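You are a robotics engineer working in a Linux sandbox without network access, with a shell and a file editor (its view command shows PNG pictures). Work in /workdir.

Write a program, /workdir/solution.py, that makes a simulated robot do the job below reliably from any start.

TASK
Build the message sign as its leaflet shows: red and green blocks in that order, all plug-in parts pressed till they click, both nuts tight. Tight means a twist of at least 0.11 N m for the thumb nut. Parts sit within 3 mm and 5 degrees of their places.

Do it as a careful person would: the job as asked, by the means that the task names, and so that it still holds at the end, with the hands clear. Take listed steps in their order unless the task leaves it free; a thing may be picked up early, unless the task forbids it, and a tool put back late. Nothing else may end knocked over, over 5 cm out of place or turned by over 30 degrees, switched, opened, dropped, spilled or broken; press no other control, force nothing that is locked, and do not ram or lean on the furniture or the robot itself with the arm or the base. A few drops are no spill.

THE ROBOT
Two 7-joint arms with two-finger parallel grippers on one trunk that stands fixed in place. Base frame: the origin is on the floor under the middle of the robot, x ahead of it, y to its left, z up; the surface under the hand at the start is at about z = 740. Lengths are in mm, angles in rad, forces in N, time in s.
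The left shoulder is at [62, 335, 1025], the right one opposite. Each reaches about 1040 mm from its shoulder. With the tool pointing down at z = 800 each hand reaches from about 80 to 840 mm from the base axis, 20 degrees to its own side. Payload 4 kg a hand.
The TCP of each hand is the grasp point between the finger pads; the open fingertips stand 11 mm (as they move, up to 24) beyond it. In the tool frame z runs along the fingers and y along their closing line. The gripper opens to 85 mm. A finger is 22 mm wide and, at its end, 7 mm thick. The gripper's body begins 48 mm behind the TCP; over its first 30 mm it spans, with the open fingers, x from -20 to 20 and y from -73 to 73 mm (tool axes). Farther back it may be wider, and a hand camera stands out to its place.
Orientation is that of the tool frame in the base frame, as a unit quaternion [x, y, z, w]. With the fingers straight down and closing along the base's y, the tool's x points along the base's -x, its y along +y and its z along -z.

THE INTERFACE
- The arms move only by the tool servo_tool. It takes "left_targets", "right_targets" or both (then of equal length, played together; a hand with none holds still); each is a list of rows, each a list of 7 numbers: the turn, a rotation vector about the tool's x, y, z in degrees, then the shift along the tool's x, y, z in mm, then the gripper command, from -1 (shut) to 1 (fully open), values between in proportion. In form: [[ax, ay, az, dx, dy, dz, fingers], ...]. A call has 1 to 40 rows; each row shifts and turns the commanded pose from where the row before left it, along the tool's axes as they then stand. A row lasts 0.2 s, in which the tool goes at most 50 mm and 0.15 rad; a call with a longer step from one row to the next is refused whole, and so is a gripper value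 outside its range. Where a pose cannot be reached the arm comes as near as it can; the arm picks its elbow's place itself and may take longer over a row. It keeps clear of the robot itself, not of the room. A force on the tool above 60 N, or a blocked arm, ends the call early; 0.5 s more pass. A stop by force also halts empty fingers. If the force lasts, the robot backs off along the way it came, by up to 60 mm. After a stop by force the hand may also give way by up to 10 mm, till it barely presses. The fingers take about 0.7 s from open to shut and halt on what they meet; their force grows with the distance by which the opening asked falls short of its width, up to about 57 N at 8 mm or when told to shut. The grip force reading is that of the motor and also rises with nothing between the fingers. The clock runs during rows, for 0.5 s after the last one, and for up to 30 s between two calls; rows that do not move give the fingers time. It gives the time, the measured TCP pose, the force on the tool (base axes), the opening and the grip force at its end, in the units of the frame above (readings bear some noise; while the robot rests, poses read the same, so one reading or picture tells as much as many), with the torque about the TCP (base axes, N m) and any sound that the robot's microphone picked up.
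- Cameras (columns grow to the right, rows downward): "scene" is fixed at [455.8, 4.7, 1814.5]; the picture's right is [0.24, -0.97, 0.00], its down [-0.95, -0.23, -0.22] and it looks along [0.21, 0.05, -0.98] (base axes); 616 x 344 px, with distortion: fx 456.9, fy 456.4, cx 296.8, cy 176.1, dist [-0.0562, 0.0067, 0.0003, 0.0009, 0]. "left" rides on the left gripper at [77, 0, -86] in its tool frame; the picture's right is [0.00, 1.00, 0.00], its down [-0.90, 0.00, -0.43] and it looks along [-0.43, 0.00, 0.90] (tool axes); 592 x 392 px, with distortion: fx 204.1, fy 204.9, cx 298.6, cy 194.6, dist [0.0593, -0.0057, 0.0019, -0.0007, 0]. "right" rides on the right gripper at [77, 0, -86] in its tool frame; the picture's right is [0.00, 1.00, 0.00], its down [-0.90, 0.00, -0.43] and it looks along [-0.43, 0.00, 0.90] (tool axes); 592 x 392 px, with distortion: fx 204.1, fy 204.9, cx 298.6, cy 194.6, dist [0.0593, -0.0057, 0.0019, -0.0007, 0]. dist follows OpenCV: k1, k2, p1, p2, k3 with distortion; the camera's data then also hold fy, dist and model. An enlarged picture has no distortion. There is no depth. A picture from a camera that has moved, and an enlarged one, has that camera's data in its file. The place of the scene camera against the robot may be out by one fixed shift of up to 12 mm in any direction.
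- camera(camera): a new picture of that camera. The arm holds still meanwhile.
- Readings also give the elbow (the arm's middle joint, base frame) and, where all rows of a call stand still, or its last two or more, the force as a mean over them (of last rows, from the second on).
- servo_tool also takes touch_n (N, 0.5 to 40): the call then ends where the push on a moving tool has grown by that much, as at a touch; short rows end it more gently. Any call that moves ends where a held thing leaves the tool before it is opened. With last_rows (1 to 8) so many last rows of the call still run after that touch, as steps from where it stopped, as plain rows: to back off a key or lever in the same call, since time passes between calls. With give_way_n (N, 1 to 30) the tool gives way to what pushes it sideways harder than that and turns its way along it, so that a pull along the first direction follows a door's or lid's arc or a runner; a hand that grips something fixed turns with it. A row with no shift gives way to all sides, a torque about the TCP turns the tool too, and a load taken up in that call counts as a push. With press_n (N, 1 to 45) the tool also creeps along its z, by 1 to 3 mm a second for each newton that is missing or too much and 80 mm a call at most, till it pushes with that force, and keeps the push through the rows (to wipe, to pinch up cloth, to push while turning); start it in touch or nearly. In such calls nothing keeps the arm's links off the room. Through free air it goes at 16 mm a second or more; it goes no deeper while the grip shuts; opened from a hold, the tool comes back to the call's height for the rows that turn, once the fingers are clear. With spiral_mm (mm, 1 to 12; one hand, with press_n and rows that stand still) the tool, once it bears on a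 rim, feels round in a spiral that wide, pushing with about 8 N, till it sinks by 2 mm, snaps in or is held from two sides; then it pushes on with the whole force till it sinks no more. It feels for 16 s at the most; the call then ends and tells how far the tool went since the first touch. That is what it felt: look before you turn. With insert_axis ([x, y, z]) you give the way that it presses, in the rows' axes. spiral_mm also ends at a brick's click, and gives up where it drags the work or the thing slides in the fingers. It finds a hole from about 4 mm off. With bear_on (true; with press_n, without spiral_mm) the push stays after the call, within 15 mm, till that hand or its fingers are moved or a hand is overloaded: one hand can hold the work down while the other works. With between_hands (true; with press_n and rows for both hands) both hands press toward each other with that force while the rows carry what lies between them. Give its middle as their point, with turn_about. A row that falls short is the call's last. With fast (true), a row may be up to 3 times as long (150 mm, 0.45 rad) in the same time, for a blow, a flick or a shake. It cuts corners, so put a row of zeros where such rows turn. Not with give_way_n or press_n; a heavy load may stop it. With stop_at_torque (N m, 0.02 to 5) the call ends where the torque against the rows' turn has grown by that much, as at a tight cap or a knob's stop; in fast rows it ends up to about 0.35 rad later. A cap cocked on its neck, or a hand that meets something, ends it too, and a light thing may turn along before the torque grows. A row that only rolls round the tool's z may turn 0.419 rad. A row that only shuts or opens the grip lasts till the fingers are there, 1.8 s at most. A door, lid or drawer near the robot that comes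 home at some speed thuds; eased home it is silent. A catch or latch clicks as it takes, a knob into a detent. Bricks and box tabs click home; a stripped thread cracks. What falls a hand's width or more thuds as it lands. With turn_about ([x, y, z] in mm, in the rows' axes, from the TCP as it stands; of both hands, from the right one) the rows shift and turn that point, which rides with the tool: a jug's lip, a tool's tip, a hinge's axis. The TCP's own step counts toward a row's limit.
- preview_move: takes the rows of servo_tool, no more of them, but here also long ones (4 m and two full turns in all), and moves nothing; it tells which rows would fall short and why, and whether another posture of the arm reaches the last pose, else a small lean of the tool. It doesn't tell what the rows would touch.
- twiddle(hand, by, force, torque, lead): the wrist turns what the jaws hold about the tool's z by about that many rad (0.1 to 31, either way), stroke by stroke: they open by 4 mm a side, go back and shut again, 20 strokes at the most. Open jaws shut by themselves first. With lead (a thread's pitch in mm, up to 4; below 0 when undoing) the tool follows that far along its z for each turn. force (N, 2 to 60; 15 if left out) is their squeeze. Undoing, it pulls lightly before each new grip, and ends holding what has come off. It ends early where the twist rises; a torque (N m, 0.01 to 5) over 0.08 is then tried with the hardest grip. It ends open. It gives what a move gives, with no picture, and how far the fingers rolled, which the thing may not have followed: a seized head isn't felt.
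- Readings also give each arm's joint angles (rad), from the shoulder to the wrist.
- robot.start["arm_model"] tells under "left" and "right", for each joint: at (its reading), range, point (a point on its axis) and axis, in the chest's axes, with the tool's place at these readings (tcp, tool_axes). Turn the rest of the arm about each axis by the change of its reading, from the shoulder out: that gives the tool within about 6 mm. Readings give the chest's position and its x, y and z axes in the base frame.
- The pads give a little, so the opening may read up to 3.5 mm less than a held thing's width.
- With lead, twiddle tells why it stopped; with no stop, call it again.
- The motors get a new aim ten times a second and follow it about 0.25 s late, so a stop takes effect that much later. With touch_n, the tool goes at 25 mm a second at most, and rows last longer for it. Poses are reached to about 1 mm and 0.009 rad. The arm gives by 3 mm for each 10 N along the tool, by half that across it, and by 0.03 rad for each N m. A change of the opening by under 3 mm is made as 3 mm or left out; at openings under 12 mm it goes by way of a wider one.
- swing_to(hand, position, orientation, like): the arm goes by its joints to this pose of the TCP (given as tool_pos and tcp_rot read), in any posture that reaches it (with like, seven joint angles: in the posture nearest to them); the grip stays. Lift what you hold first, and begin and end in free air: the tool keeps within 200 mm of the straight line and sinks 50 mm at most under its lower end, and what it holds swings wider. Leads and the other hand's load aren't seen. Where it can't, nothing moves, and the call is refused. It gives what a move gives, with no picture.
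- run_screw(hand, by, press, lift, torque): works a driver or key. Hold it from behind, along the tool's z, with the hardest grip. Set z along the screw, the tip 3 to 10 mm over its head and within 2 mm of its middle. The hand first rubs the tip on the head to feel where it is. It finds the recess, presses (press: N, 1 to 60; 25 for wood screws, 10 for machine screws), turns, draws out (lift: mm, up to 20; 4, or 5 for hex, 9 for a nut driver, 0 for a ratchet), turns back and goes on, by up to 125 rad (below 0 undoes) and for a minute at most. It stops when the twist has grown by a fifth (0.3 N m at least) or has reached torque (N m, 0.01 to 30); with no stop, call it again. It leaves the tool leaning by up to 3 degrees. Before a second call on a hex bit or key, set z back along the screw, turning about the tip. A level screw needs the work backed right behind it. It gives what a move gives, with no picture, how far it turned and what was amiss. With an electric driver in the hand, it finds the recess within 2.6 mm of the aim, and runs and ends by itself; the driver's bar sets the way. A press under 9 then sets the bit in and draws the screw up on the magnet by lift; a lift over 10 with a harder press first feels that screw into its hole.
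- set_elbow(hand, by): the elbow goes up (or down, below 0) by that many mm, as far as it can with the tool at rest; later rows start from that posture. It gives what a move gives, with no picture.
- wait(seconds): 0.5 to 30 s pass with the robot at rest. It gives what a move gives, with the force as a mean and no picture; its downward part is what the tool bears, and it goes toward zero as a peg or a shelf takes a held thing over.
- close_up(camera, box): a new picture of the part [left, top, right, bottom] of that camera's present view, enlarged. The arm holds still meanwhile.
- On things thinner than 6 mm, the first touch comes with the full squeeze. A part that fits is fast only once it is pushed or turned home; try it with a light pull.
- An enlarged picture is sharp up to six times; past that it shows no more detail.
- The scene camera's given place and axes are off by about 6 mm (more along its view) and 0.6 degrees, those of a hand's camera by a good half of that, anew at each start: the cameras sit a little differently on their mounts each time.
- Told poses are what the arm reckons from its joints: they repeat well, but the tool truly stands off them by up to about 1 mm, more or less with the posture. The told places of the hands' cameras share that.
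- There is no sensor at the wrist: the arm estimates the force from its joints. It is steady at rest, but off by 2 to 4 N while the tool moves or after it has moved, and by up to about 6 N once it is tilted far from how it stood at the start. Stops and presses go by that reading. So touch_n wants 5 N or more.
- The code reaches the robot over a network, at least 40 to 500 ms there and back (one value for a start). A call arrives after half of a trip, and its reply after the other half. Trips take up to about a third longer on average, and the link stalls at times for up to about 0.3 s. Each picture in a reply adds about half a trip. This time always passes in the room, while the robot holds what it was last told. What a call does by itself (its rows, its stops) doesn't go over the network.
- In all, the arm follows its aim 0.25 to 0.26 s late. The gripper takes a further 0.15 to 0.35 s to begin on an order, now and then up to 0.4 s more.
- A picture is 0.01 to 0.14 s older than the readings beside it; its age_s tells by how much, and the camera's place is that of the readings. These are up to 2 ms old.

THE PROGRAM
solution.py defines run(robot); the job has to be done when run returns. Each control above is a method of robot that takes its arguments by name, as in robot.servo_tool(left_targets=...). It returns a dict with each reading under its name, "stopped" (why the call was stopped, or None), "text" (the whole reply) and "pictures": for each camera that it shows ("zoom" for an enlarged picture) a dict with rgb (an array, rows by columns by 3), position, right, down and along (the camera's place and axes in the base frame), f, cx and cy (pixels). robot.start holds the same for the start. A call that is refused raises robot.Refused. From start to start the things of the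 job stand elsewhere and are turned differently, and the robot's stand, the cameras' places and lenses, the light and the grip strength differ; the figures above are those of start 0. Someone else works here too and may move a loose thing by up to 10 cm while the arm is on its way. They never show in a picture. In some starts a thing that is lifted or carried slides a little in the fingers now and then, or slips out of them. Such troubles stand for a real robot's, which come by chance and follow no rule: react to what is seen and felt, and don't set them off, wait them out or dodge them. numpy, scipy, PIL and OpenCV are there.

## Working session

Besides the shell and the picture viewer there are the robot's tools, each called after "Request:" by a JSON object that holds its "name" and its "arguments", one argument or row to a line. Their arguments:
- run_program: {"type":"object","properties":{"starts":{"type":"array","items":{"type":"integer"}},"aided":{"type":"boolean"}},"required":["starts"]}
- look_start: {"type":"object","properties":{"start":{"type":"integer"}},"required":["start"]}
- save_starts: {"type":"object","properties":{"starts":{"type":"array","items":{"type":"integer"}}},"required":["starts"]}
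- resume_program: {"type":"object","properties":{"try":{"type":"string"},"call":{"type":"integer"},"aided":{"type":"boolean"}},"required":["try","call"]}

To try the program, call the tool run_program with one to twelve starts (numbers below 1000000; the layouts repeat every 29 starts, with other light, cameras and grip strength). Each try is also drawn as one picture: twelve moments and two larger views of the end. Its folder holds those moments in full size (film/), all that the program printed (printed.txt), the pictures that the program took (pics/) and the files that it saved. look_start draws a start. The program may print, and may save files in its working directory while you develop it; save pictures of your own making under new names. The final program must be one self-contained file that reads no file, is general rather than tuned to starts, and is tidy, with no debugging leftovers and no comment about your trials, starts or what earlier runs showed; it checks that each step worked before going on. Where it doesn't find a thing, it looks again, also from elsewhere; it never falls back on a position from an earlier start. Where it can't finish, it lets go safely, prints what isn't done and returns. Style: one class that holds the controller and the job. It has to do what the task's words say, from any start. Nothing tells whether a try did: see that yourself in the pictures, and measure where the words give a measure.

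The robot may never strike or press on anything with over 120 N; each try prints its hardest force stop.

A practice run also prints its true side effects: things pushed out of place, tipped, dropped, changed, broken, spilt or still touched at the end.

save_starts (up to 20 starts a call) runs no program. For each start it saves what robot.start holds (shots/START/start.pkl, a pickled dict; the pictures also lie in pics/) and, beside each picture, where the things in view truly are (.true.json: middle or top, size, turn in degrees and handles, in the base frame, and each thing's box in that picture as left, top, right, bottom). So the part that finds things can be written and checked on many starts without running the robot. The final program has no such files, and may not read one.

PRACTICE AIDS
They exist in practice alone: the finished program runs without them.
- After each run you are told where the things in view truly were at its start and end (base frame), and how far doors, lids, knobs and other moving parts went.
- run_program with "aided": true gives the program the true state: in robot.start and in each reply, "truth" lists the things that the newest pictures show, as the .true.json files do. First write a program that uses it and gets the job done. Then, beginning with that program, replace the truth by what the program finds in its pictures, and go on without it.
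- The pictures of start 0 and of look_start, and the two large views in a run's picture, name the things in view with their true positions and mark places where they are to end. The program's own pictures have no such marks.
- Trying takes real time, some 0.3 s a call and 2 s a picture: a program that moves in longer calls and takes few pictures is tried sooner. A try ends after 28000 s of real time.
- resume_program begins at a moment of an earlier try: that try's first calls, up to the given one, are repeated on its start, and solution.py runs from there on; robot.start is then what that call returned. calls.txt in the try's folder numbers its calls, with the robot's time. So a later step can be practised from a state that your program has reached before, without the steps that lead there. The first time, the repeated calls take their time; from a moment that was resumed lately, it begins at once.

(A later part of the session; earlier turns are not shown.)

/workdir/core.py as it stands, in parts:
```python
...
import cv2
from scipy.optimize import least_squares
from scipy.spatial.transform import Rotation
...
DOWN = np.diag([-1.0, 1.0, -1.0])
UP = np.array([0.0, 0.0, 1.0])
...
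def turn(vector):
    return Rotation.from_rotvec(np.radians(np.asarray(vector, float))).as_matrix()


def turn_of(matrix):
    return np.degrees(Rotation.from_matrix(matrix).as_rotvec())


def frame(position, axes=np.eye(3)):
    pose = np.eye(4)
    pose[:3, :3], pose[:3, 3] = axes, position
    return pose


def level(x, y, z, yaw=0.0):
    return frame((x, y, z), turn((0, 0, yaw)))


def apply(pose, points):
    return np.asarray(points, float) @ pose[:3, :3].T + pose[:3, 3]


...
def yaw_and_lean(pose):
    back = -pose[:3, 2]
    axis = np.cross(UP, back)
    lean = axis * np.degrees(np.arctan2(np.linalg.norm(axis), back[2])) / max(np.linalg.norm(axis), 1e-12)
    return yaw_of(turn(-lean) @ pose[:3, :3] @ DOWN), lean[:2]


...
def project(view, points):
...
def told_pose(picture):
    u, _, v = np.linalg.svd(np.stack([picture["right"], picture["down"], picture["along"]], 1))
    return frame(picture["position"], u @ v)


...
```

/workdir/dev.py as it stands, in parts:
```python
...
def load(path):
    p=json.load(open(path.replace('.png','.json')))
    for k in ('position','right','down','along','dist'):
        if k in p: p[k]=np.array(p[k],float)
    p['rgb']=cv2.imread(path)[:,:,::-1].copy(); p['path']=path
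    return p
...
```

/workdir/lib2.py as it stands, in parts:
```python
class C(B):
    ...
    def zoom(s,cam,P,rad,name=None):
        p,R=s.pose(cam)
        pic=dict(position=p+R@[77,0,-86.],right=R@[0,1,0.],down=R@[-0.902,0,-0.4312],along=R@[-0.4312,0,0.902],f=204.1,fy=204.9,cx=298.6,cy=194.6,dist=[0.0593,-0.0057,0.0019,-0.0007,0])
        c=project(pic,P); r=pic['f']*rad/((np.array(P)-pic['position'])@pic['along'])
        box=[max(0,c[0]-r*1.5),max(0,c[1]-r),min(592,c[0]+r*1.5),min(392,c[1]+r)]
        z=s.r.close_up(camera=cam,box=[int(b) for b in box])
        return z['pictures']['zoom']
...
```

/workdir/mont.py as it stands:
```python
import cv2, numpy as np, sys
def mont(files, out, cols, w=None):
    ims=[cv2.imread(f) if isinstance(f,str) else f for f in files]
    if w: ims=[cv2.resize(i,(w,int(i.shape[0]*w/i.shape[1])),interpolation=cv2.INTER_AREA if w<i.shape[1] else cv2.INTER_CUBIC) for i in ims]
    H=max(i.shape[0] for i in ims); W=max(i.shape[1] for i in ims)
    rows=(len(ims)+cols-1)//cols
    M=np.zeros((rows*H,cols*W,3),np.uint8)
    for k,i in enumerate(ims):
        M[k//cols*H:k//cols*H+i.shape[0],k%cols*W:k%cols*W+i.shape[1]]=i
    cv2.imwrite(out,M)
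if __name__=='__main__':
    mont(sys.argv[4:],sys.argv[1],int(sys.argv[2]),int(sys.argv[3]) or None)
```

View /workdir/tmp/a.png

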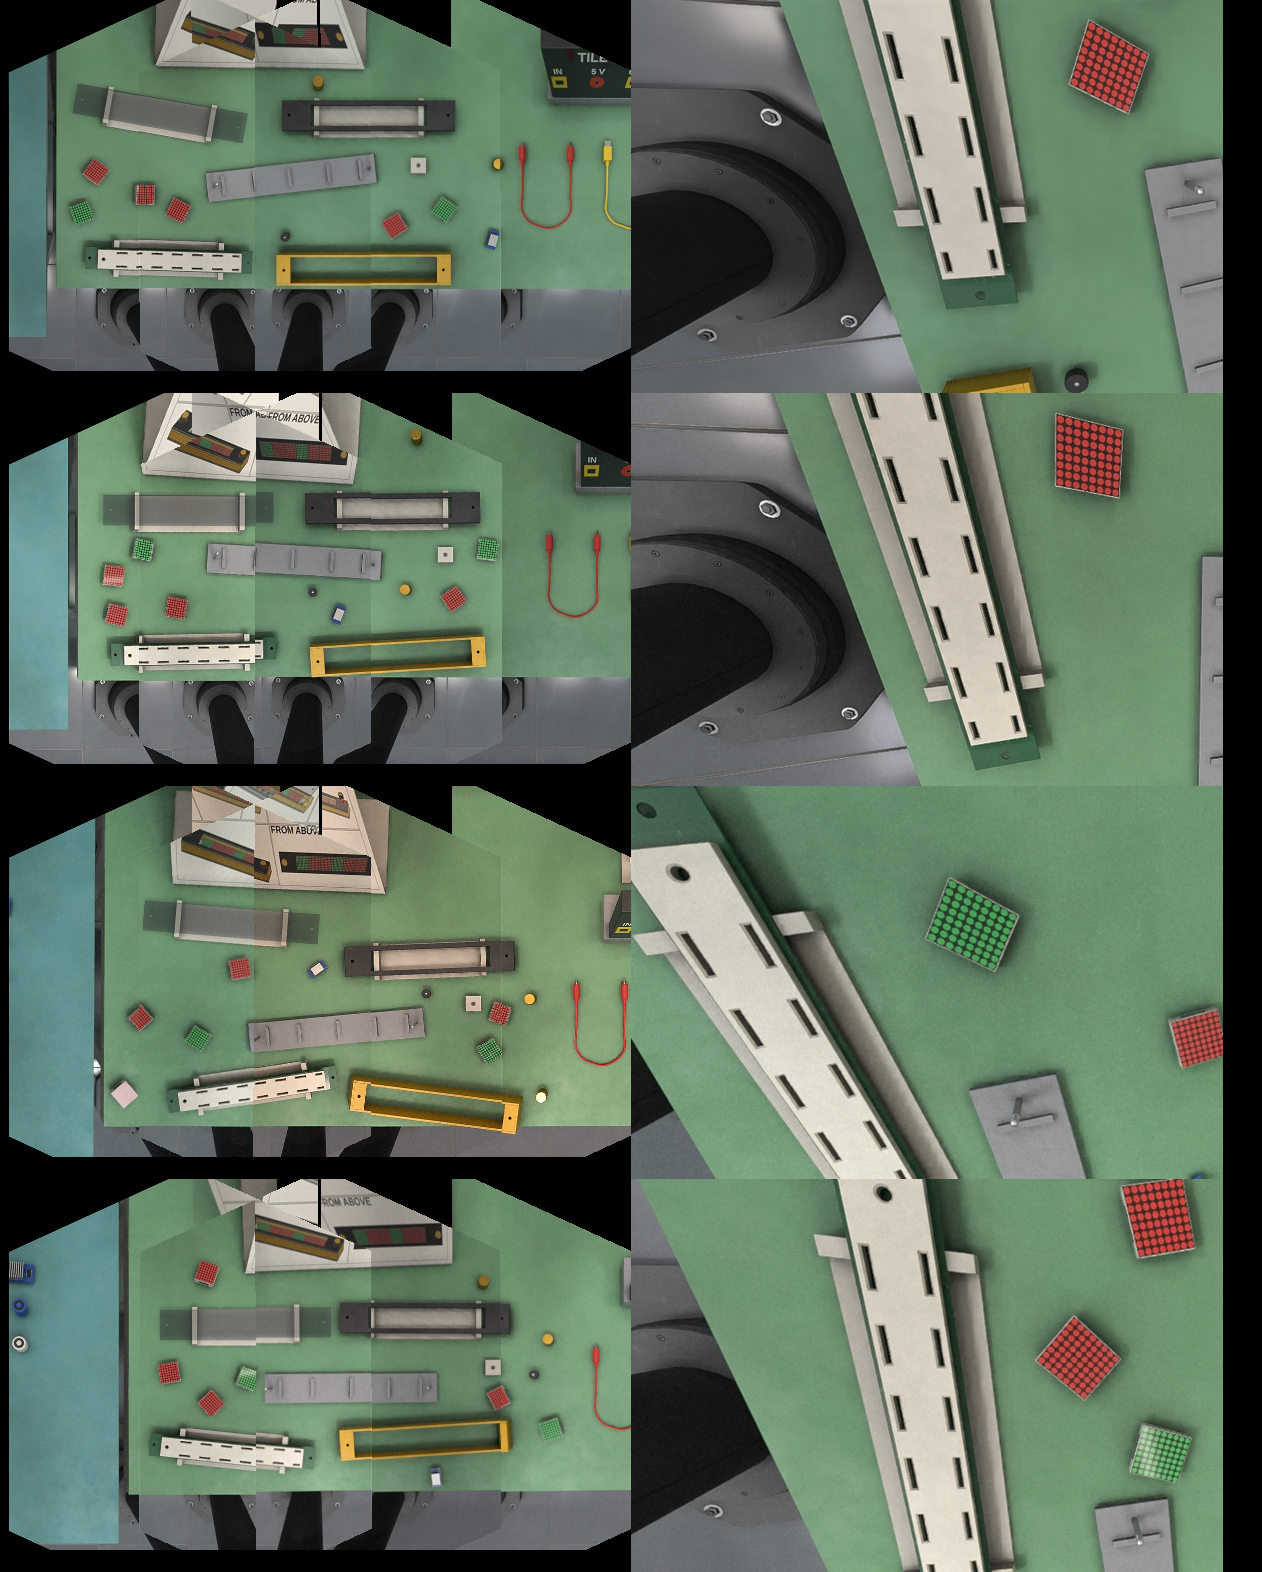

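```bash
cd /workdir; python3 - <<'E'
s=open('core.py').read()
head,rest=s.split('class Job:')
open('p1_geom.py','w').write(head)
open('p3_arm.py','w').write('class Job:'+rest.split('def around')[0])
E
cat > p2_vision.py <<'E'
def around(point, half):
    return np.asarray(point, float) + [[half * i, half * j, 0] for i in (-1, 1) for j in (-1, 1)]


def outline(x, y, z, length, width, wall=0.0, hollow=False, step=2.0):
    """Edge samples of a rectangle: point, normal away from the material, height of the wall below."""
    rows = []
    for axis, (across, along) in enumerate(((length, width), (width, length))):
        spread = np.linspace(-along / 2 + 0.8, along / 2 - 0.8, max(3, int(along / step)))
        for side in (-1, 1):
            edge = np.zeros((len(spread), 6))
            edge[:, axis], edge[:, 1 - axis] = side * across / 2, spread
            edge[:, 3 + axis] = -side if hollow else side
            rows.append(edge + (x, y, z, 0, 0, wall))
    return np.vstack(rows)


def circle(x, y, z, radius, wall=0.0, hollow=False, count=24):
    angle = (np.arange(count) + 0.5) * 2 * np.pi / count
    spokes = np.stack([np.cos(angle), np.sin(angle)], 1)
    return np.column_stack([spokes * radius + (x, y), np.full(count, z), -spokes if hollow else spokes,
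                            np.full(count, wall)])


STUD = 158.0
SLOTS = 38.6 * (2.5 - np.arange(6))
END_SLOT = 132.0
DOTS = np.vstack([circle(4.673 * (i - 3.5), 4.673 * (j - 3.5), 14, 1.93, count=8)
                  for i in range(8) for j in range(8)])


def stud_holes(z, wall):
    return [circle(side * STUD, 0, z, 3.2, wall, hollow=True) for side in (-1, 1)]


PARTS = {
    "plate": dict(size=(344, 58, 6), channel=(0, -0.6, 1), edges=outline(0, 0, 6, 344, 58)),
    "board": dict(size=(332, 44, 7.6), channel=(1, 0, 0), edges=np.vstack(
        [outline(0, 0, 7.6, 286, 36, step=3), circle(END_SLOT, 0, 6.5, 3.2, hollow=True)]
        + [outline(x, y, 6.5, 20.4, 2.9, hollow=True, step=3) for x in SLOTS for y in (-12.9, 12.9)]
        + [outline(-END_SLOT, y, 6.5, 12.4, 2.9, hollow=True, step=3) for y in (-12.9, 12.9)])),
    "surround": dict(size=(344, 58, 24), channel=(1, 0, -1), edges=np.vstack(
        [outline(0, 0, 24, 344, 58, 24), outline(0, 0, 24, 288, 50, 24, hollow=True), *stud_holes(24, 0)])),
    "window": dict(size=(344, 58, 3), channel=(0, -1, 0), edges=np.vstack(
        [outline(0, 0, 3, 344, 58, 3), *stud_holes(3, 3)])),
    "bezel": dict(size=(344, 58, 5), channel=(0, -1, 0), edges=np.vstack(
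        [outline(0, 0, 5, 344, 58, 5), outline(0, 0, 5, 232, 38, 5, hollow=True), *stud_holes(5, 5)])),
    "red": dict(size=(38, 38, 14), channel=(1, -1, 0), edges=DOTS),
    "green": dict(size=(38, 38, 14), channel=(-1, 1, 0), edges=DOTS),
    "card": dict(size=(20, 38, 14), channel=(-1, 0, 1), edges=np.vstack(
        [outline(0, 0, 6.6, 20, 38, 1.6, step=1), outline(0, 0, 14, 16, 22, hollow=True, step=1)])),
    "buzzer": dict(size=(18, 18, 15), channel=(0, -1, 0), edges=np.vstack(
        [circle(0, 0, 14.5, 9, 9, count=48), circle(0, 0, 15, 1.6, hollow=True, count=16)])),
    "nut": dict(size=(22, 22, 15), channel=(1, 0, -1), edges=circle(0, 0, 14.3, 10.7, 14, count=64)),
}


def sample(view, image, points):
    """Values of an image of this view at points in the room, and whether they are in the picture."""
    pixels = project(view, points).astype(np.float32)
    inside = np.all((pixels > 1.5) & (pixels < np.array(image.shape[1::-1]) - 2.5), -1)
    values = cv2.remap(image, pixels[..., 0], pixels[..., 1], cv2.INTER_CUBIC, borderMode=cv2.BORDER_REPLICATE)
    return values, inside


def hidden(view, points):
    """Which points lie behind one of the boxes that stand in this view."""
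    covered = np.zeros(np.shape(points)[:-1], bool)
    for pose, half in view.get("boxes", ()):
        back = np.linalg.inv(pose)
        eye = apply(back, view["pose"][:3, 3])
        ray = apply(back, points) - eye + 1e-9
        first, second = (-np.asarray(half) - eye) / ray, (np.asarray(half) - eye) / ray
        enter, leave = np.minimum(first, second).max(-1), np.maximum(first, second).min(-1)
        covered |= (enter < np.minimum(leave, 1)) & (leave > 0)
    return covered


def channel(view, part):
    return view["rgb"].astype(np.float32) @ np.float32(part["channel"])


def silhouette(view, part, pose):
    """The part's edge samples as this view sees them: a wall that faces the camera ends at its foot."""
    edges = part["edges"]
    normals = edges[:, 3:5] @ pose[:3, :2].T
    facing = np.sum(normals * (view["pose"][:3, 3] - apply(pose, edges[:, :3])), 1) > 0
    return edges[:, :3] - np.outer(facing * edges[:, 5], UP), normals


def slopes(view, part, grid, blur):
    """Directions of the steps of the part's colour on a level grid of points, each of about unit length."""
    values, inside = sample(view, channel(view, part), grid)
    values = cv2.GaussianBlur(values, (0, 0), blur)
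    slope = np.dstack(np.gradient(values)) * blur * 2.5
    seen = cv2.erode((inside & ~hidden(view, grid)).astype(np.uint8), np.ones((5, 5), np.uint8))
    return slope / (np.linalg.norm(slope, axis=2, keepdims=True) + 8) * seen[..., None], seen


def level_grid(low, high, z, cell):
    x, y = np.meshgrid(np.arange(low[0], high[0], cell), np.arange(low[1], high[1], cell), indexing="ij")
    return np.dstack([x, y, np.full_like(x, z)])


def search(part, views, guess, reach, yaws, cell, allowed=None):
    """The level pose near a guess at which the part's edges best match the views, and how well (up to 1)."""
    top = guess[2, 3] + part["size"][2]
    radius = int(np.hypot(*part["size"][:2]) / 2 / cell * 1.15 + 12 / cell)
    margin = np.asarray(reach) + radius * cell
    grid = level_grid(guess[:2, 3] - margin, guess[:2, 3] + margin, top, cell)
    fields = [slopes(view, part, grid, 1.3) for view in views]
    count = sum(seen for _, seen in fields).astype(np.float32)
    field = (sum(slope for slope, _ in fields) / np.maximum(count, 1)[..., None]).astype(np.float32)
    field = np.dstack([field, np.minimum(count, 1)])
    places = grid[radius:-radius, radius:-radius]
    best = (-1.0, guess)
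    for yaw in yaws:
        pose = level(*guess[:3, 3], yaw)
        local, normals = silhouette(views[0], part, pose)
        points = apply(pose, local if len(views) == 1 else part["edges"][:, :3])
        if len(views) == 1:
            eye = views[0]["pose"][:3, 3]
            points = eye + (points - eye) * ((top - eye[2]) / (points[:, 2:] - eye[2]))
        cells = np.clip(np.round((points[:, :2] - guess[:2, 3]) / cell).astype(int) + radius, 0, 2 * radius)
        kernel = np.zeros((2 * radius + 1, 2 * radius + 1, 3), np.float32)
        np.add.at(kernel, tuple(cells.T), np.column_stack([-normals[:, :2], np.ones(len(cells))]) / len(cells))
        along, across, seen = (cv2.matchTemplate(field[..., k], kernel[..., k], cv2.TM_CCORR) for k in range(3))
        score = (along + across) / np.maximum(seen, 0.8 * seen.max() + 1e-6)
        if allowed is not None:
            score = np.where(allowed(places), score, -1)
        peak = np.unravel_index(np.argmax(score), score.shape)
        if score[peak] > best[0]:
            best = (float(score[peak]), level(*places[peak][:2], guess[2, 3], yaw))
    return best[1], best[0]


def edge_hits(view, part, pose, span):
    """Looks across each visible edge sample for the step of colour nearest to it."""
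    local, normals = silhouette(view, part, pose)
    points = apply(pose, local)
    pixel = np.linalg.norm(points - view["pose"][:3, 3], axis=1).mean() / view["f"]
    pace = pixel / 3
    offsets = np.arange(-int((span + 3 * pixel) / pace), int((span + 3 * pixel) / pace) + 1) * pace
    values, inside = sample(view, channel(view, part), points[:, None] + offsets[:, None] * normals[:, None])
    visible = inside.all(1) & ~hidden(view, points)
    drop = -gaussian_filter1d(values, 2.5, axis=1, order=1) * 8
    crest = (drop >= np.roll(drop, 1, 1)) & (drop > np.roll(drop, -1, 1)) & (np.abs(offsets) <= span + pixel / 2)
    merit = np.where(crest, drop, 0) * np.exp(-0.5 * (offsets / (span + pixel)) ** 2)
    peak = np.clip(np.argmax(merit, 1), 1, len(offsets) - 2)
    before, at, after = (drop[np.arange(len(peak)), peak + k] for k in (-1, 0, 1))
    found = visible & (merit.max(1) > 4)
    offset = offsets[peak] + pace * np.clip((before - after) / np.minimum(2 * (before - 2 * at + after), -1e-6), -1, 1)
    hits = points + offset[:, None] * normals
    planes = np.cross(hits - view["pose"][:3, 3], np.cross(pose[:3, 2], normals))
    planes /= np.linalg.norm(planes, axis=1, keepdims=True)
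    rows = np.column_stack([local, hits, planes, np.sum(planes * normals, 1), at / (at + 15), np.full(len(at), pixel)])
    return rows[found], int(visible.sum())


def fit(part, views, guess, doubt, spans=(2.0, 1.0, 0.5)):
    """Fits the part's pose to the edges in the views. Doubt is that of the guess, in the part's axes (mm,
    degrees). Returns the pose, the share of visible edges that agree, and the doubt that is left."""
    pose, spread, agree = guess, 0.0, 0.0
    prior = np.diag(1 / np.r_[doubt, 0.1] ** 2)
    normal = prior
    for span in spans:
        found = [edge_hits(view, part, pose, span) for view in views]
        rows, visible = np.vstack([rows for rows, _ in found]), sum(count for _, count in found)
        if len(rows) < 12:
            return guess, 0.0, np.asarray(doubt, float)
        local, hits, planes, (lean, strength, pixel) = rows[:, :3], rows[:, 3:6], rows[:, 6:9], rows[:, 9:].T
        for scale in np.geomspace(span, max(span / 4, 0.12), 6):
            miss = np.sum(planes * (apply(pose, local) - hits), 1) + spread * lean
            own = planes @ pose[:3, :3]
            slope = np.column_stack([own, np.radians(np.cross(local, own)), lean])
            weight = strength / (1 + (miss / scale) ** 2) ** 2 / pixel ** 2
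            change = np.linalg.inv(guess) @ pose
            normal = slope.T @ (weight[:, None] * slope) + prior
            step = -np.linalg.solve(normal, slope.T @ (weight * miss)
                                    + prior @ np.r_[change[:3, 3], turn_of(change[:3, :3]), spread])
            pose, spread = pose @ frame(step[:3], turn(step[3:6])), spread + step[6]
        agree = np.sum(np.abs(miss) < 0.15 + 0.6 * pixel) / visible
    return pose, float(agree), np.sqrt(np.diag(np.linalg.inv(normal)))[:6]


E
sed -i 's/^from scipy.optimize import least_squares/from scipy.ndimage import gaussian_filter1d\nfrom scipy.optimize import least_squares/' p1_geom.py
cat > off.py <<'E'
exec(open('/workdir/p1_geom.py').read()+open('/workdir/p2_vision.py').read())
import glob,json,time
from dev import load,grid as gridim,edges as edges1d
from mont import mont
np.set_printoptions(suppress=True,precision=2,linewidth=170)
def view(f,fix=np.eye(4)):
    p=load(f); p['told']=told_pose(p); p['pose']=p['told']@fix; return p
def show(p): return np.r_[p[:3,3],yaw_and_lean(p@frame((0,0,0),DOWN))[0],yaw_and_lean(p@frame((0,0,0),DOWN))[1]]
def draw(v,part,pose):
    im=np.ascontiguousarray(v['rgb'][:,:,::-1]).copy()
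    l,n=silhouette(v,part,pose)
    for x,y in project(v,apply(pose,l)):
        if 0<=x<im.shape[1]-1 and 0<=y<im.shape[0]-1: im[int(round(y)),int(round(x))]=(255,0,255)
    return im
def ortho(v,pose,w,h,res):
    X=np.arange(-w/2,w/2+1e-6,res);Y=np.arange(h/2,-h/2-1e-6,-res)
    P=apply(pose,np.dstack([*np.meshgrid(X,Y),np.zeros((len(Y),len(X)))]))
    return sample(v,v['rgb'],P)[0]
E
python3 - <<'E'
from off import *
fix=frame([-1.33,0.158,-0.762],turn([0.206,0.191,-0.038]))
fs=sorted(glob.glob('runs/007_start0/pics/*zoom.png'))
for f in fs[:11:2]:
    v=view(f,fix);t=time.time()
    p,s=search(PARTS['red'],[v],level(603,212,740),(12,12),np.arange(0,90,4),0.5)
    q,a,d=fit(PARTS['red'],[v],p,(3,3,1,.05,.05,3),(1,.5))
    print(show(p),round(s,2),show(q),round(a,2),d,round(time.time()-t,2))
vs=[view(f,fix) for f in fs[11:16]]
for V in [vs]+[[v] for v in vs]:
    q,a,d=fit(PARTS['board'],V,level(503,236,754,88.4),(3,3,2,.1,.1,3)); print(show(q),round(a,2),d)
vs=[view(f,fix) for f in fs[16:20]]
for V in [vs]+[[v] for v in vs]:
    q,a,d=fit(PARTS['plate'],V,level(666,-13,740,96.6),(3,3,2,.1,.1,3)); print(show(q),round(a,2),d)
v=view(fs[20],fix)
q,a,d=fit(PARTS['red'],[v],level(600,215.6,740+57.6+2.4,-115),(3,3,5,3,3,3),(2,1,.5)); print(show(q),round(a,2),d)
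E
```

```text
[600.  215.5 740.   64.    0.   -0. ] 0.86 [599.8  215.54 739.78  64.6   -0.     0.  ] 1.0 [0.02 0.02 0.16 0.05 0.05 0.05] 0.13
[600.  215.5 740.   64.    0.   -0. ] 0.86 [599.84 215.62 740.04  64.59   0.    -0.  ] 1.0 [0.02 0.02 0.15 0.05 0.05 0.05] 0.12
[600.  215.5 740.   64.    0.   -0. ] 0.87 [599.97 215.7  740.01  64.59  -0.02   0.  ] 1.0 [0.07 0.04 0.12 0.05 0.05 0.04] 0.12
[600.  215.5 740.   64.    0.   -0. ] 0.88 [600.03 215.6  739.9   64.59   0.     0.  ] 1.0 [0.02 0.02 0.27 0.05 0.05 0.05] 0.13
[600.  215.5 740.   64.    0.   -0. ] 0.87 [599.96 215.51 739.7   64.57  -0.01   0.  ] 1.0 [0.11 0.06 0.19 0.05 0.05 0.04] 0.12
[600.  215.5 740.   64.    0.   -0. ] 0.88 [600.08 215.64 739.85  64.59   0.02  -0.01] 1.0 [0.09 0.04 0.13 0.05 0.05 0.04] 0.12
[502.76 236.03 754.45  88.38   0.01  -0.  ] 0.94 [0.04 0.02 0.16 0.1  0.07 0.01]
[502.56 236.09 754.42  88.44  -0.    -0.  ] 0.9 [0.08 0.21 0.57 0.1  0.1  0.11]
[502.65 235.79 754.56  88.44   0.01  -0.  ] 0.96 [0.07 0.05 0.27 0.1  0.1  0.04]
[502.87 236.03 754.64  88.44   0.01  -0.  ] 1.0 [0.05 0.03 0.19 0.1  0.09 0.03]
[502.8  236.59 754.06  88.45  -0.01  -0.  ] 0.99 [0.09 0.06 0.31 0.1  0.1  0.04]
[502.88 236.04 754.08  88.42   0.    -0.  ] 0.91 [0.09 0.22 0.62 0.1  0.1  0.11]
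[665.13 -12.74 741.32  96.47   0.01   0.03] 1.0 [0.08 0.08 0.25 0.09 0.09 0.04]
[665.59 -12.69 739.84  96.64  -0.    -0.  ] 1.0 [0.1  0.45 0.85 0.1  0.1  0.18]
[665.26 -13.09 739.91  96.58   0.     0.  ] 1.0 [3.   0.13 0.78 0.1  0.1  0.1 ]
[665.55 -13.61 740.08  96.63  -0.    -0.  ] 1.0 [0.46 0.29 0.68 0.1  0.1  0.12]
[666.26 -13.25 739.86  96.61   0.     0.  ] 1.0 [0.29 0.54 0.74 0.1  0.1  0.15]
[ 600.88  215.18  799.59 -114.96   -0.05    0.28] 1.0 [0.11 0.03 0.12 0.14 0.13 0.07]
```

```bash
cd /workdir; ls; cat p1_geom.py; cat p2_vision.py
```

```text
core.py
dev.py
ex1.py
ex2.py
ex3.py
ex4.py
ex5.py
lib.py
lib2.py
mont.py
off.py
p1_geom.py
p2_vision.py
p3_arm.py
pics
runs
shots
solution.py
start0
tmp
truth.py
import numpy as np
import cv2
from scipy.ndimage import gaussian_filter1d
from scipy.optimize import least_squares
from scipy.spatial.transform import Rotation

HANDS = ("left", "right")
DOWN = np.diag([-1.0, 1.0, -1.0])
UP = np.array([0.0, 0.0, 1.0])
TABLE = 740.0


def turn(vector):
    return Rotation.from_rotvec(np.radians(np.asarray(vector, float))).as_matrix()


def turn_of(matrix):
    return np.degrees(Rotation.from_matrix(matrix).as_rotvec())


def frame(position, axes=np.eye(3)):
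    pose = np.eye(4)
    pose[:3, :3], pose[:3, 3] = axes, position
    return pose


def level(x, y, z, yaw=0.0):
    return frame((x, y, z), turn((0, 0, yaw)))


def apply(pose, points):
    return np.asarray(points, float) @ pose[:3, :3].T + pose[:3, 3]


def shifted(pose, by):
    return frame(pose[:3, 3] + by, pose[:3, :3])


def yaw_of(pose):
    return float(np.degrees(np.arctan2(pose[1, 0], pose[0, 0])))


def wrap(angle, period=360.0):
    return (angle + period / 2) % period - period / 2


def tool_pose(position, yaw, lean=(0.0, 0.0)):
    return frame(position, turn((lean[0], lean[1], 0)) @ turn((0, 0, yaw)) @ DOWN)


def yaw_and_lean(pose):
    back = -pose[:3, 2]
    axis = np.cross(UP, back)
    lean = axis * np.degrees(np.arctan2(np.linalg.norm(axis), back[2])) / max(np.linalg.norm(axis), 1e-12)
    return yaw_of(turn(-lean) @ pose[:3, :3] @ DOWN), lean[:2]


def tip_depth(opening):
    return -32.85 + np.sqrt(57.15 ** 2 - (opening / 2 - 6.5) ** 2)


def project(view, points):
    seen = (np.asarray(points, float) - view["pose"][:3, 3]) @ view["pose"][:3, :3]
    depth = np.maximum(seen[..., 2], 1e-3)
    x, y = seen[..., 0] / depth, seen[..., 1] / depth
    if view.get("dist") is not None:
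        k1, k2, p1, p2, k3 = view["dist"]
        r2 = np.minimum(x * x + y * y, 6.0)
        gain = 1 + r2 * (k1 + r2 * (k2 + r2 * k3))
        x, y = (x * gain + 2 * p1 * x * y + p2 * (r2 + 2 * x * x),
                y * gain + p1 * (r2 + 2 * y * y) + 2 * p2 * x * y)
    return np.stack([view["cx"] + view["f"] * x, view["cy"] + view.get("fy", view["f"]) * y], -1)


def told_pose(picture):
    u, _, v = np.linalg.svd(np.stack([picture["right"], picture["down"], picture["along"]], 1))
    return frame(picture["position"], u @ v)


def around(point, half):
    return np.asarray(point, float) + [[half * i, half * j, 0] for i in (-1, 1) for j in (-1, 1)]


def outline(x, y, z, length, width, wall=0.0, hollow=False, step=2.0):
    """Edge samples of a rectangle: point, normal away from the material, height of the wall below."""
    rows = []
    for axis, (across, along) in enumerate(((length, width), (width, length))):
        spread = np.linspace(-along / 2 + 0.8, along / 2 - 0.8, max(3, int(along / step)))
        for side in (-1, 1):
            edge = np.zeros((len(spread), 6))
            edge[:, axis], edge[:, 1 - axis] = side * across / 2, spread
            edge[:, 3 + axis] = -side if hollow else side
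            rows.append(edge + (x, y, z, 0, 0, wall))
    return np.vstack(rows)


def circle(x, y, z, radius, wall=0.0, hollow=False, count=24):
    angle = (np.arange(count) + 0.5) * 2 * np.pi / count
    spokes = np.stack([np.cos(angle), np.sin(angle)], 1)
    return np.column_stack([spokes * radius + (x, y), np.full(count, z), -spokes if hollow else spokes,
                            np.full(count, wall)])


STUD = 158.0
SLOTS = 38.6 * (2.5 - np.arange(6))
END_SLOT = 132.0
DOTS = np.vstack([circle(4.673 * (i - 3.5), 4.673 * (j - 3.5), 14, 1.93, count=8)
                  for i in range(8) for j in range(8)])


def stud_holes(z, wall):
    return [circle(side * STUD, 0, z, 3.2, wall, hollow=True) for side in (-1, 1)]


PARTS = {
    "plate": dict(size=(344, 58, 6), channel=(0, -0.6, 1), edges=outline(0, 0, 6, 344, 58)),
    "board": dict(size=(332, 44, 7.6), channel=(1, 0, 0), edges=np.vstack(
        [outline(0, 0, 7.6, 286, 36, step=3), circle(END_SLOT, 0, 6.5, 3.2, hollow=True)]
        + [outline(x, y, 6.5, 20.4, 2.9, hollow=True, step=3) for x in SLOTS for y in (-12.9, 12.9)]
        + [outline(-END_SLOT, y, 6.5, 12.4, 2.9, hollow=True, step=3) for y in (-12.9, 12.9)])),
    "surround": dict(size=(344, 58, 24), channel=(1, 0, -1), edges=np.vstack(
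        [outline(0, 0, 24, 344, 58, 24), outline(0, 0, 24, 288, 50, 24, hollow=True), *stud_holes(24, 0)])),
    "window": dict(size=(344, 58, 3), channel=(0, -1, 0), edges=np.vstack(
        [outline(0, 0, 3, 344, 58, 3), *stud_holes(3, 3)])),
    "bezel": dict(size=(344, 58, 5), channel=(0, -1, 0), edges=np.vstack(
        [outline(0, 0, 5, 344, 58, 5), outline(0, 0, 5, 232, 38, 5, hollow=True), *stud_holes(5, 5)])),
    "red": dict(size=(38, 38, 14), channel=(1, -1, 0), edges=DOTS),
    "green": dict(size=(38, 38, 14), channel=(-1, 1, 0), edges=DOTS),
    "card": dict(size=(20, 38, 14), channel=(-1, 0, 1), edges=np.vstack(
        [outline(0, 0, 6.6, 20, 38, 1.6, step=1), outline(0, 0, 14, 16, 22, hollow=True, step=1)])),
    "buzzer": dict(size=(18, 18, 15), channel=(0, -1, 0), edges=np.vstack(
        [circle(0, 0, 14.5, 9, 9, count=48), circle(0, 0, 15, 1.6, hollow=True, count=16)])),
    "nut": dict(size=(22, 22, 15), channel=(1, 0, -1), edges=circle(0, 0, 14.3, 10.7, 14, count=64)),
}


def sample(view, image, points):
    """Values of an image of this view at points in the room, and whether they are in the picture."""
    pixels = project(view, points).astype(np.float32)
    inside = np.all((pixels > 1.5) & (pixels < np.array(image.shape[1::-1]) - 2.5), -1)
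    values = cv2.remap(image, pixels[..., 0], pixels[..., 1], cv2.INTER_CUBIC, borderMode=cv2.BORDER_REPLICATE)
    return values, inside


def hidden(view, points):
    """Which points lie behind one of the boxes that stand in this view."""
    covered = np.zeros(np.shape(points)[:-1], bool)
    for pose, half in view.get("boxes", ()):
        back = np.linalg.inv(pose)
        eye = apply(back, view["pose"][:3, 3])
        ray = apply(back, points) - eye + 1e-9
        first, second = (-np.asarray(half) - eye) / ray, (np.asarray(half) - eye) / ray
        enter, leave = np.minimum(first, second).max(-1), np.maximum(first, second).min(-1)
        covered |= (enter < np.minimum(leave, 1)) & (leave > 0)
    return covered


def channel(view, part):
    return view["rgb"].astype(np.float32) @ np.float32(part["channel"])


def silhouette(view, part, pose):
    """The part's edge samples as this view sees them: a wall that faces the camera ends at its foot."""
    edges = part["edges"]
    normals = edges[:, 3:5] @ pose[:3, :2].T
    facing = np.sum(normals * (view["pose"][:3, 3] - apply(pose, edges[:, :3])), 1) > 0
    return edges[:, :3] - np.outer(facing * edges[:, 5], UP), normals


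def slopes(view, part, grid, blur):
    """Directions of the steps of the part's colour on a level grid of points, each of about unit length."""
    values, inside = sample(view, channel(view, part), grid)
    values = cv2.GaussianBlur(values, (0, 0), blur)
    slope = np.dstack(np.gradient(values)) * blur * 2.5
    seen = cv2.erode((inside & ~hidden(view, grid)).astype(np.uint8), np.ones((5, 5), np.uint8))
    return slope / (np.linalg.norm(slope, axis=2, keepdims=True) + 8) * seen[..., None], seen


def level_grid(low, high, z, cell):
    x, y = np.meshgrid(np.arange(low[0], high[0], cell), np.arange(low[1], high[1], cell), indexing="ij")
    return np.dstack([x, y, np.full_like(x, z)])


def search(part, views, guess, reach, yaws, cell, allowed=None):
    """The level pose near a guess at which the part's edges best match the views, and how well (up to 1)."""
    top = guess[2, 3] + part["size"][2]
    radius = int(np.hypot(*part["size"][:2]) / 2 / cell * 1.15 + 12 / cell)
    margin = np.asarray(reach) + radius * cell
    grid = level_grid(guess[:2, 3] - margin, guess[:2, 3] + margin, top, cell)
    fields = [slopes(view, part, grid, 1.3) for view in views]
    count = sum(seen for _, seen in fields).astype(np.float32)
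    field = (sum(slope for slope, _ in fields) / np.maximum(count, 1)[..., None]).astype(np.float32)
    field = np.dstack([field, np.minimum(count, 1)])
    places = grid[radius:-radius, radius:-radius]
    best = (-1.0, guess)
    for yaw in yaws:
        pose = level(*guess[:3, 3], yaw)
        local, normals = silhouette(views[0], part, pose)
        points = apply(pose, local if len(views) == 1 else part["edges"][:, :3])
        if len(views) == 1:
            eye = views[0]["pose"][:3, 3]
            points = eye + (points - eye) * ((top - eye[2]) / (points[:, 2:] - eye[2]))
        cells = np.clip(np.round((points[:, :2] - guess[:2, 3]) / cell).astype(int) + radius, 0, 2 * radius)
        kernel = np.zeros((2 * radius + 1, 2 * radius + 1, 3), np.float32)
        np.add.at(kernel, tuple(cells.T), np.column_stack([-normals[:, :2], np.ones(len(cells))]) / len(cells))
        along, across, seen = (cv2.matchTemplate(field[..., k], kernel[..., k], cv2.TM_CCORR) for k in range(3))
        score = (along + across) / np.maximum(seen, 0.8 * seen.max() + 1e-6)
        if allowed is not None:
            score = np.where(allowed(places), score, -1)
        peak = np.unravel_index(np.argmax(score), score.shape)
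        if score[peak] > best[0]:
            best = (float(score[peak]), level(*places[peak][:2], guess[2, 3], yaw))
    return best[1], best[0]


def edge_hits(view, part, pose, span):
    """Looks across each visible edge sample for the step of colour nearest to it."""
    local, normals = silhouette(view, part, pose)
    points = apply(pose, local)
    pixel = np.linalg.norm(points - view["pose"][:3, 3], axis=1).mean() / view["f"]
    pace = pixel / 3
    offsets = np.arange(-int((span + 3 * pixel) / pace), int((span + 3 * pixel) / pace) + 1) * pace
    values, inside = sample(view, channel(view, part), points[:, None] + offsets[:, None] * normals[:, None])
    visible = inside.all(1) & ~hidden(view, points)
    drop = -gaussian_filter1d(values, 2.5, axis=1, order=1) * 8
    crest = (drop >= np.roll(drop, 1, 1)) & (drop > np.roll(drop, -1, 1)) & (np.abs(offsets) <= span + pixel / 2)
    merit = np.where(crest, drop, 0) * np.exp(-0.5 * (offsets / (span + pixel)) ** 2)
    peak = np.clip(np.argmax(merit, 1), 1, len(offsets) - 2)
    before, at, after = (drop[np.arange(len(peak)), peak + k] for k in (-1, 0, 1))
    found = visible & (merit.max(1) > 4)
    offset = offsets[peak] + pace * np.clip((before - after) / np.minimum(2 * (before - 2 * at + after), -1e-6), -1, 1)
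    hits = points + offset[:, None] * normals
    planes = np.cross(hits - view["pose"][:3, 3], np.cross(pose[:3, 2], normals))
    planes /= np.linalg.norm(planes, axis=1, keepdims=True)
    rows = np.column_stack([local, hits, planes, np.sum(planes * normals, 1), at / (at + 15), np.full(len(at), pixel)])
    return rows[found], int(visible.sum())


def fit(part, views, guess, doubt, spans=(2.0, 1.0, 0.5)):
    """Fits the part's pose to the edges in the views. Doubt is that of the guess, in the part's axes (mm,
    degrees). Returns the pose, the share of visible edges that agree, and the doubt that is left."""
    pose, spread, agree = guess, 0.0, 0.0
    prior = np.diag(1 / np.r_[doubt, 0.1] ** 2)
    normal = prior
    for span in spans:
        found = [edge_hits(view, part, pose, span) for view in views]
        rows, visible = np.vstack([rows for rows, _ in found]), sum(count for _, count in found)
        if len(rows) < 12:
            return guess, 0.0, np.asarray(doubt, float)
        local, hits, planes, (lean, strength, pixel) = rows[:, :3], rows[:, 3:6], rows[:, 6:9], rows[:, 9:].T
        for scale in np.geomspace(span, max(span / 4, 0.12), 6):
            miss = np.sum(planes * (apply(pose, local) - hits), 1) + spread * lean
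            own = planes @ pose[:3, :3]
            slope = np.column_stack([own, np.radians(np.cross(local, own)), lean])
            weight = strength / (1 + (miss / scale) ** 2) ** 2 / pixel ** 2
            change = np.linalg.inv(guess) @ pose
            normal = slope.T @ (weight[:, None] * slope) + prior
            step = -np.linalg.solve(normal, slope.T @ (weight * miss)
                                    + prior @ np.r_[change[:3, 3], turn_of(change[:3, :3]), spread])
            pose, spread = pose @ frame(step[:3], turn(step[3:6])), spread + step[6]
        agree = np.sum(np.abs(miss) < 0.15 + 0.6 * pixel) / visible
    return pose, float(agree), np.sqrt(np.diag(np.linalg.inv(normal)))[:6]
```

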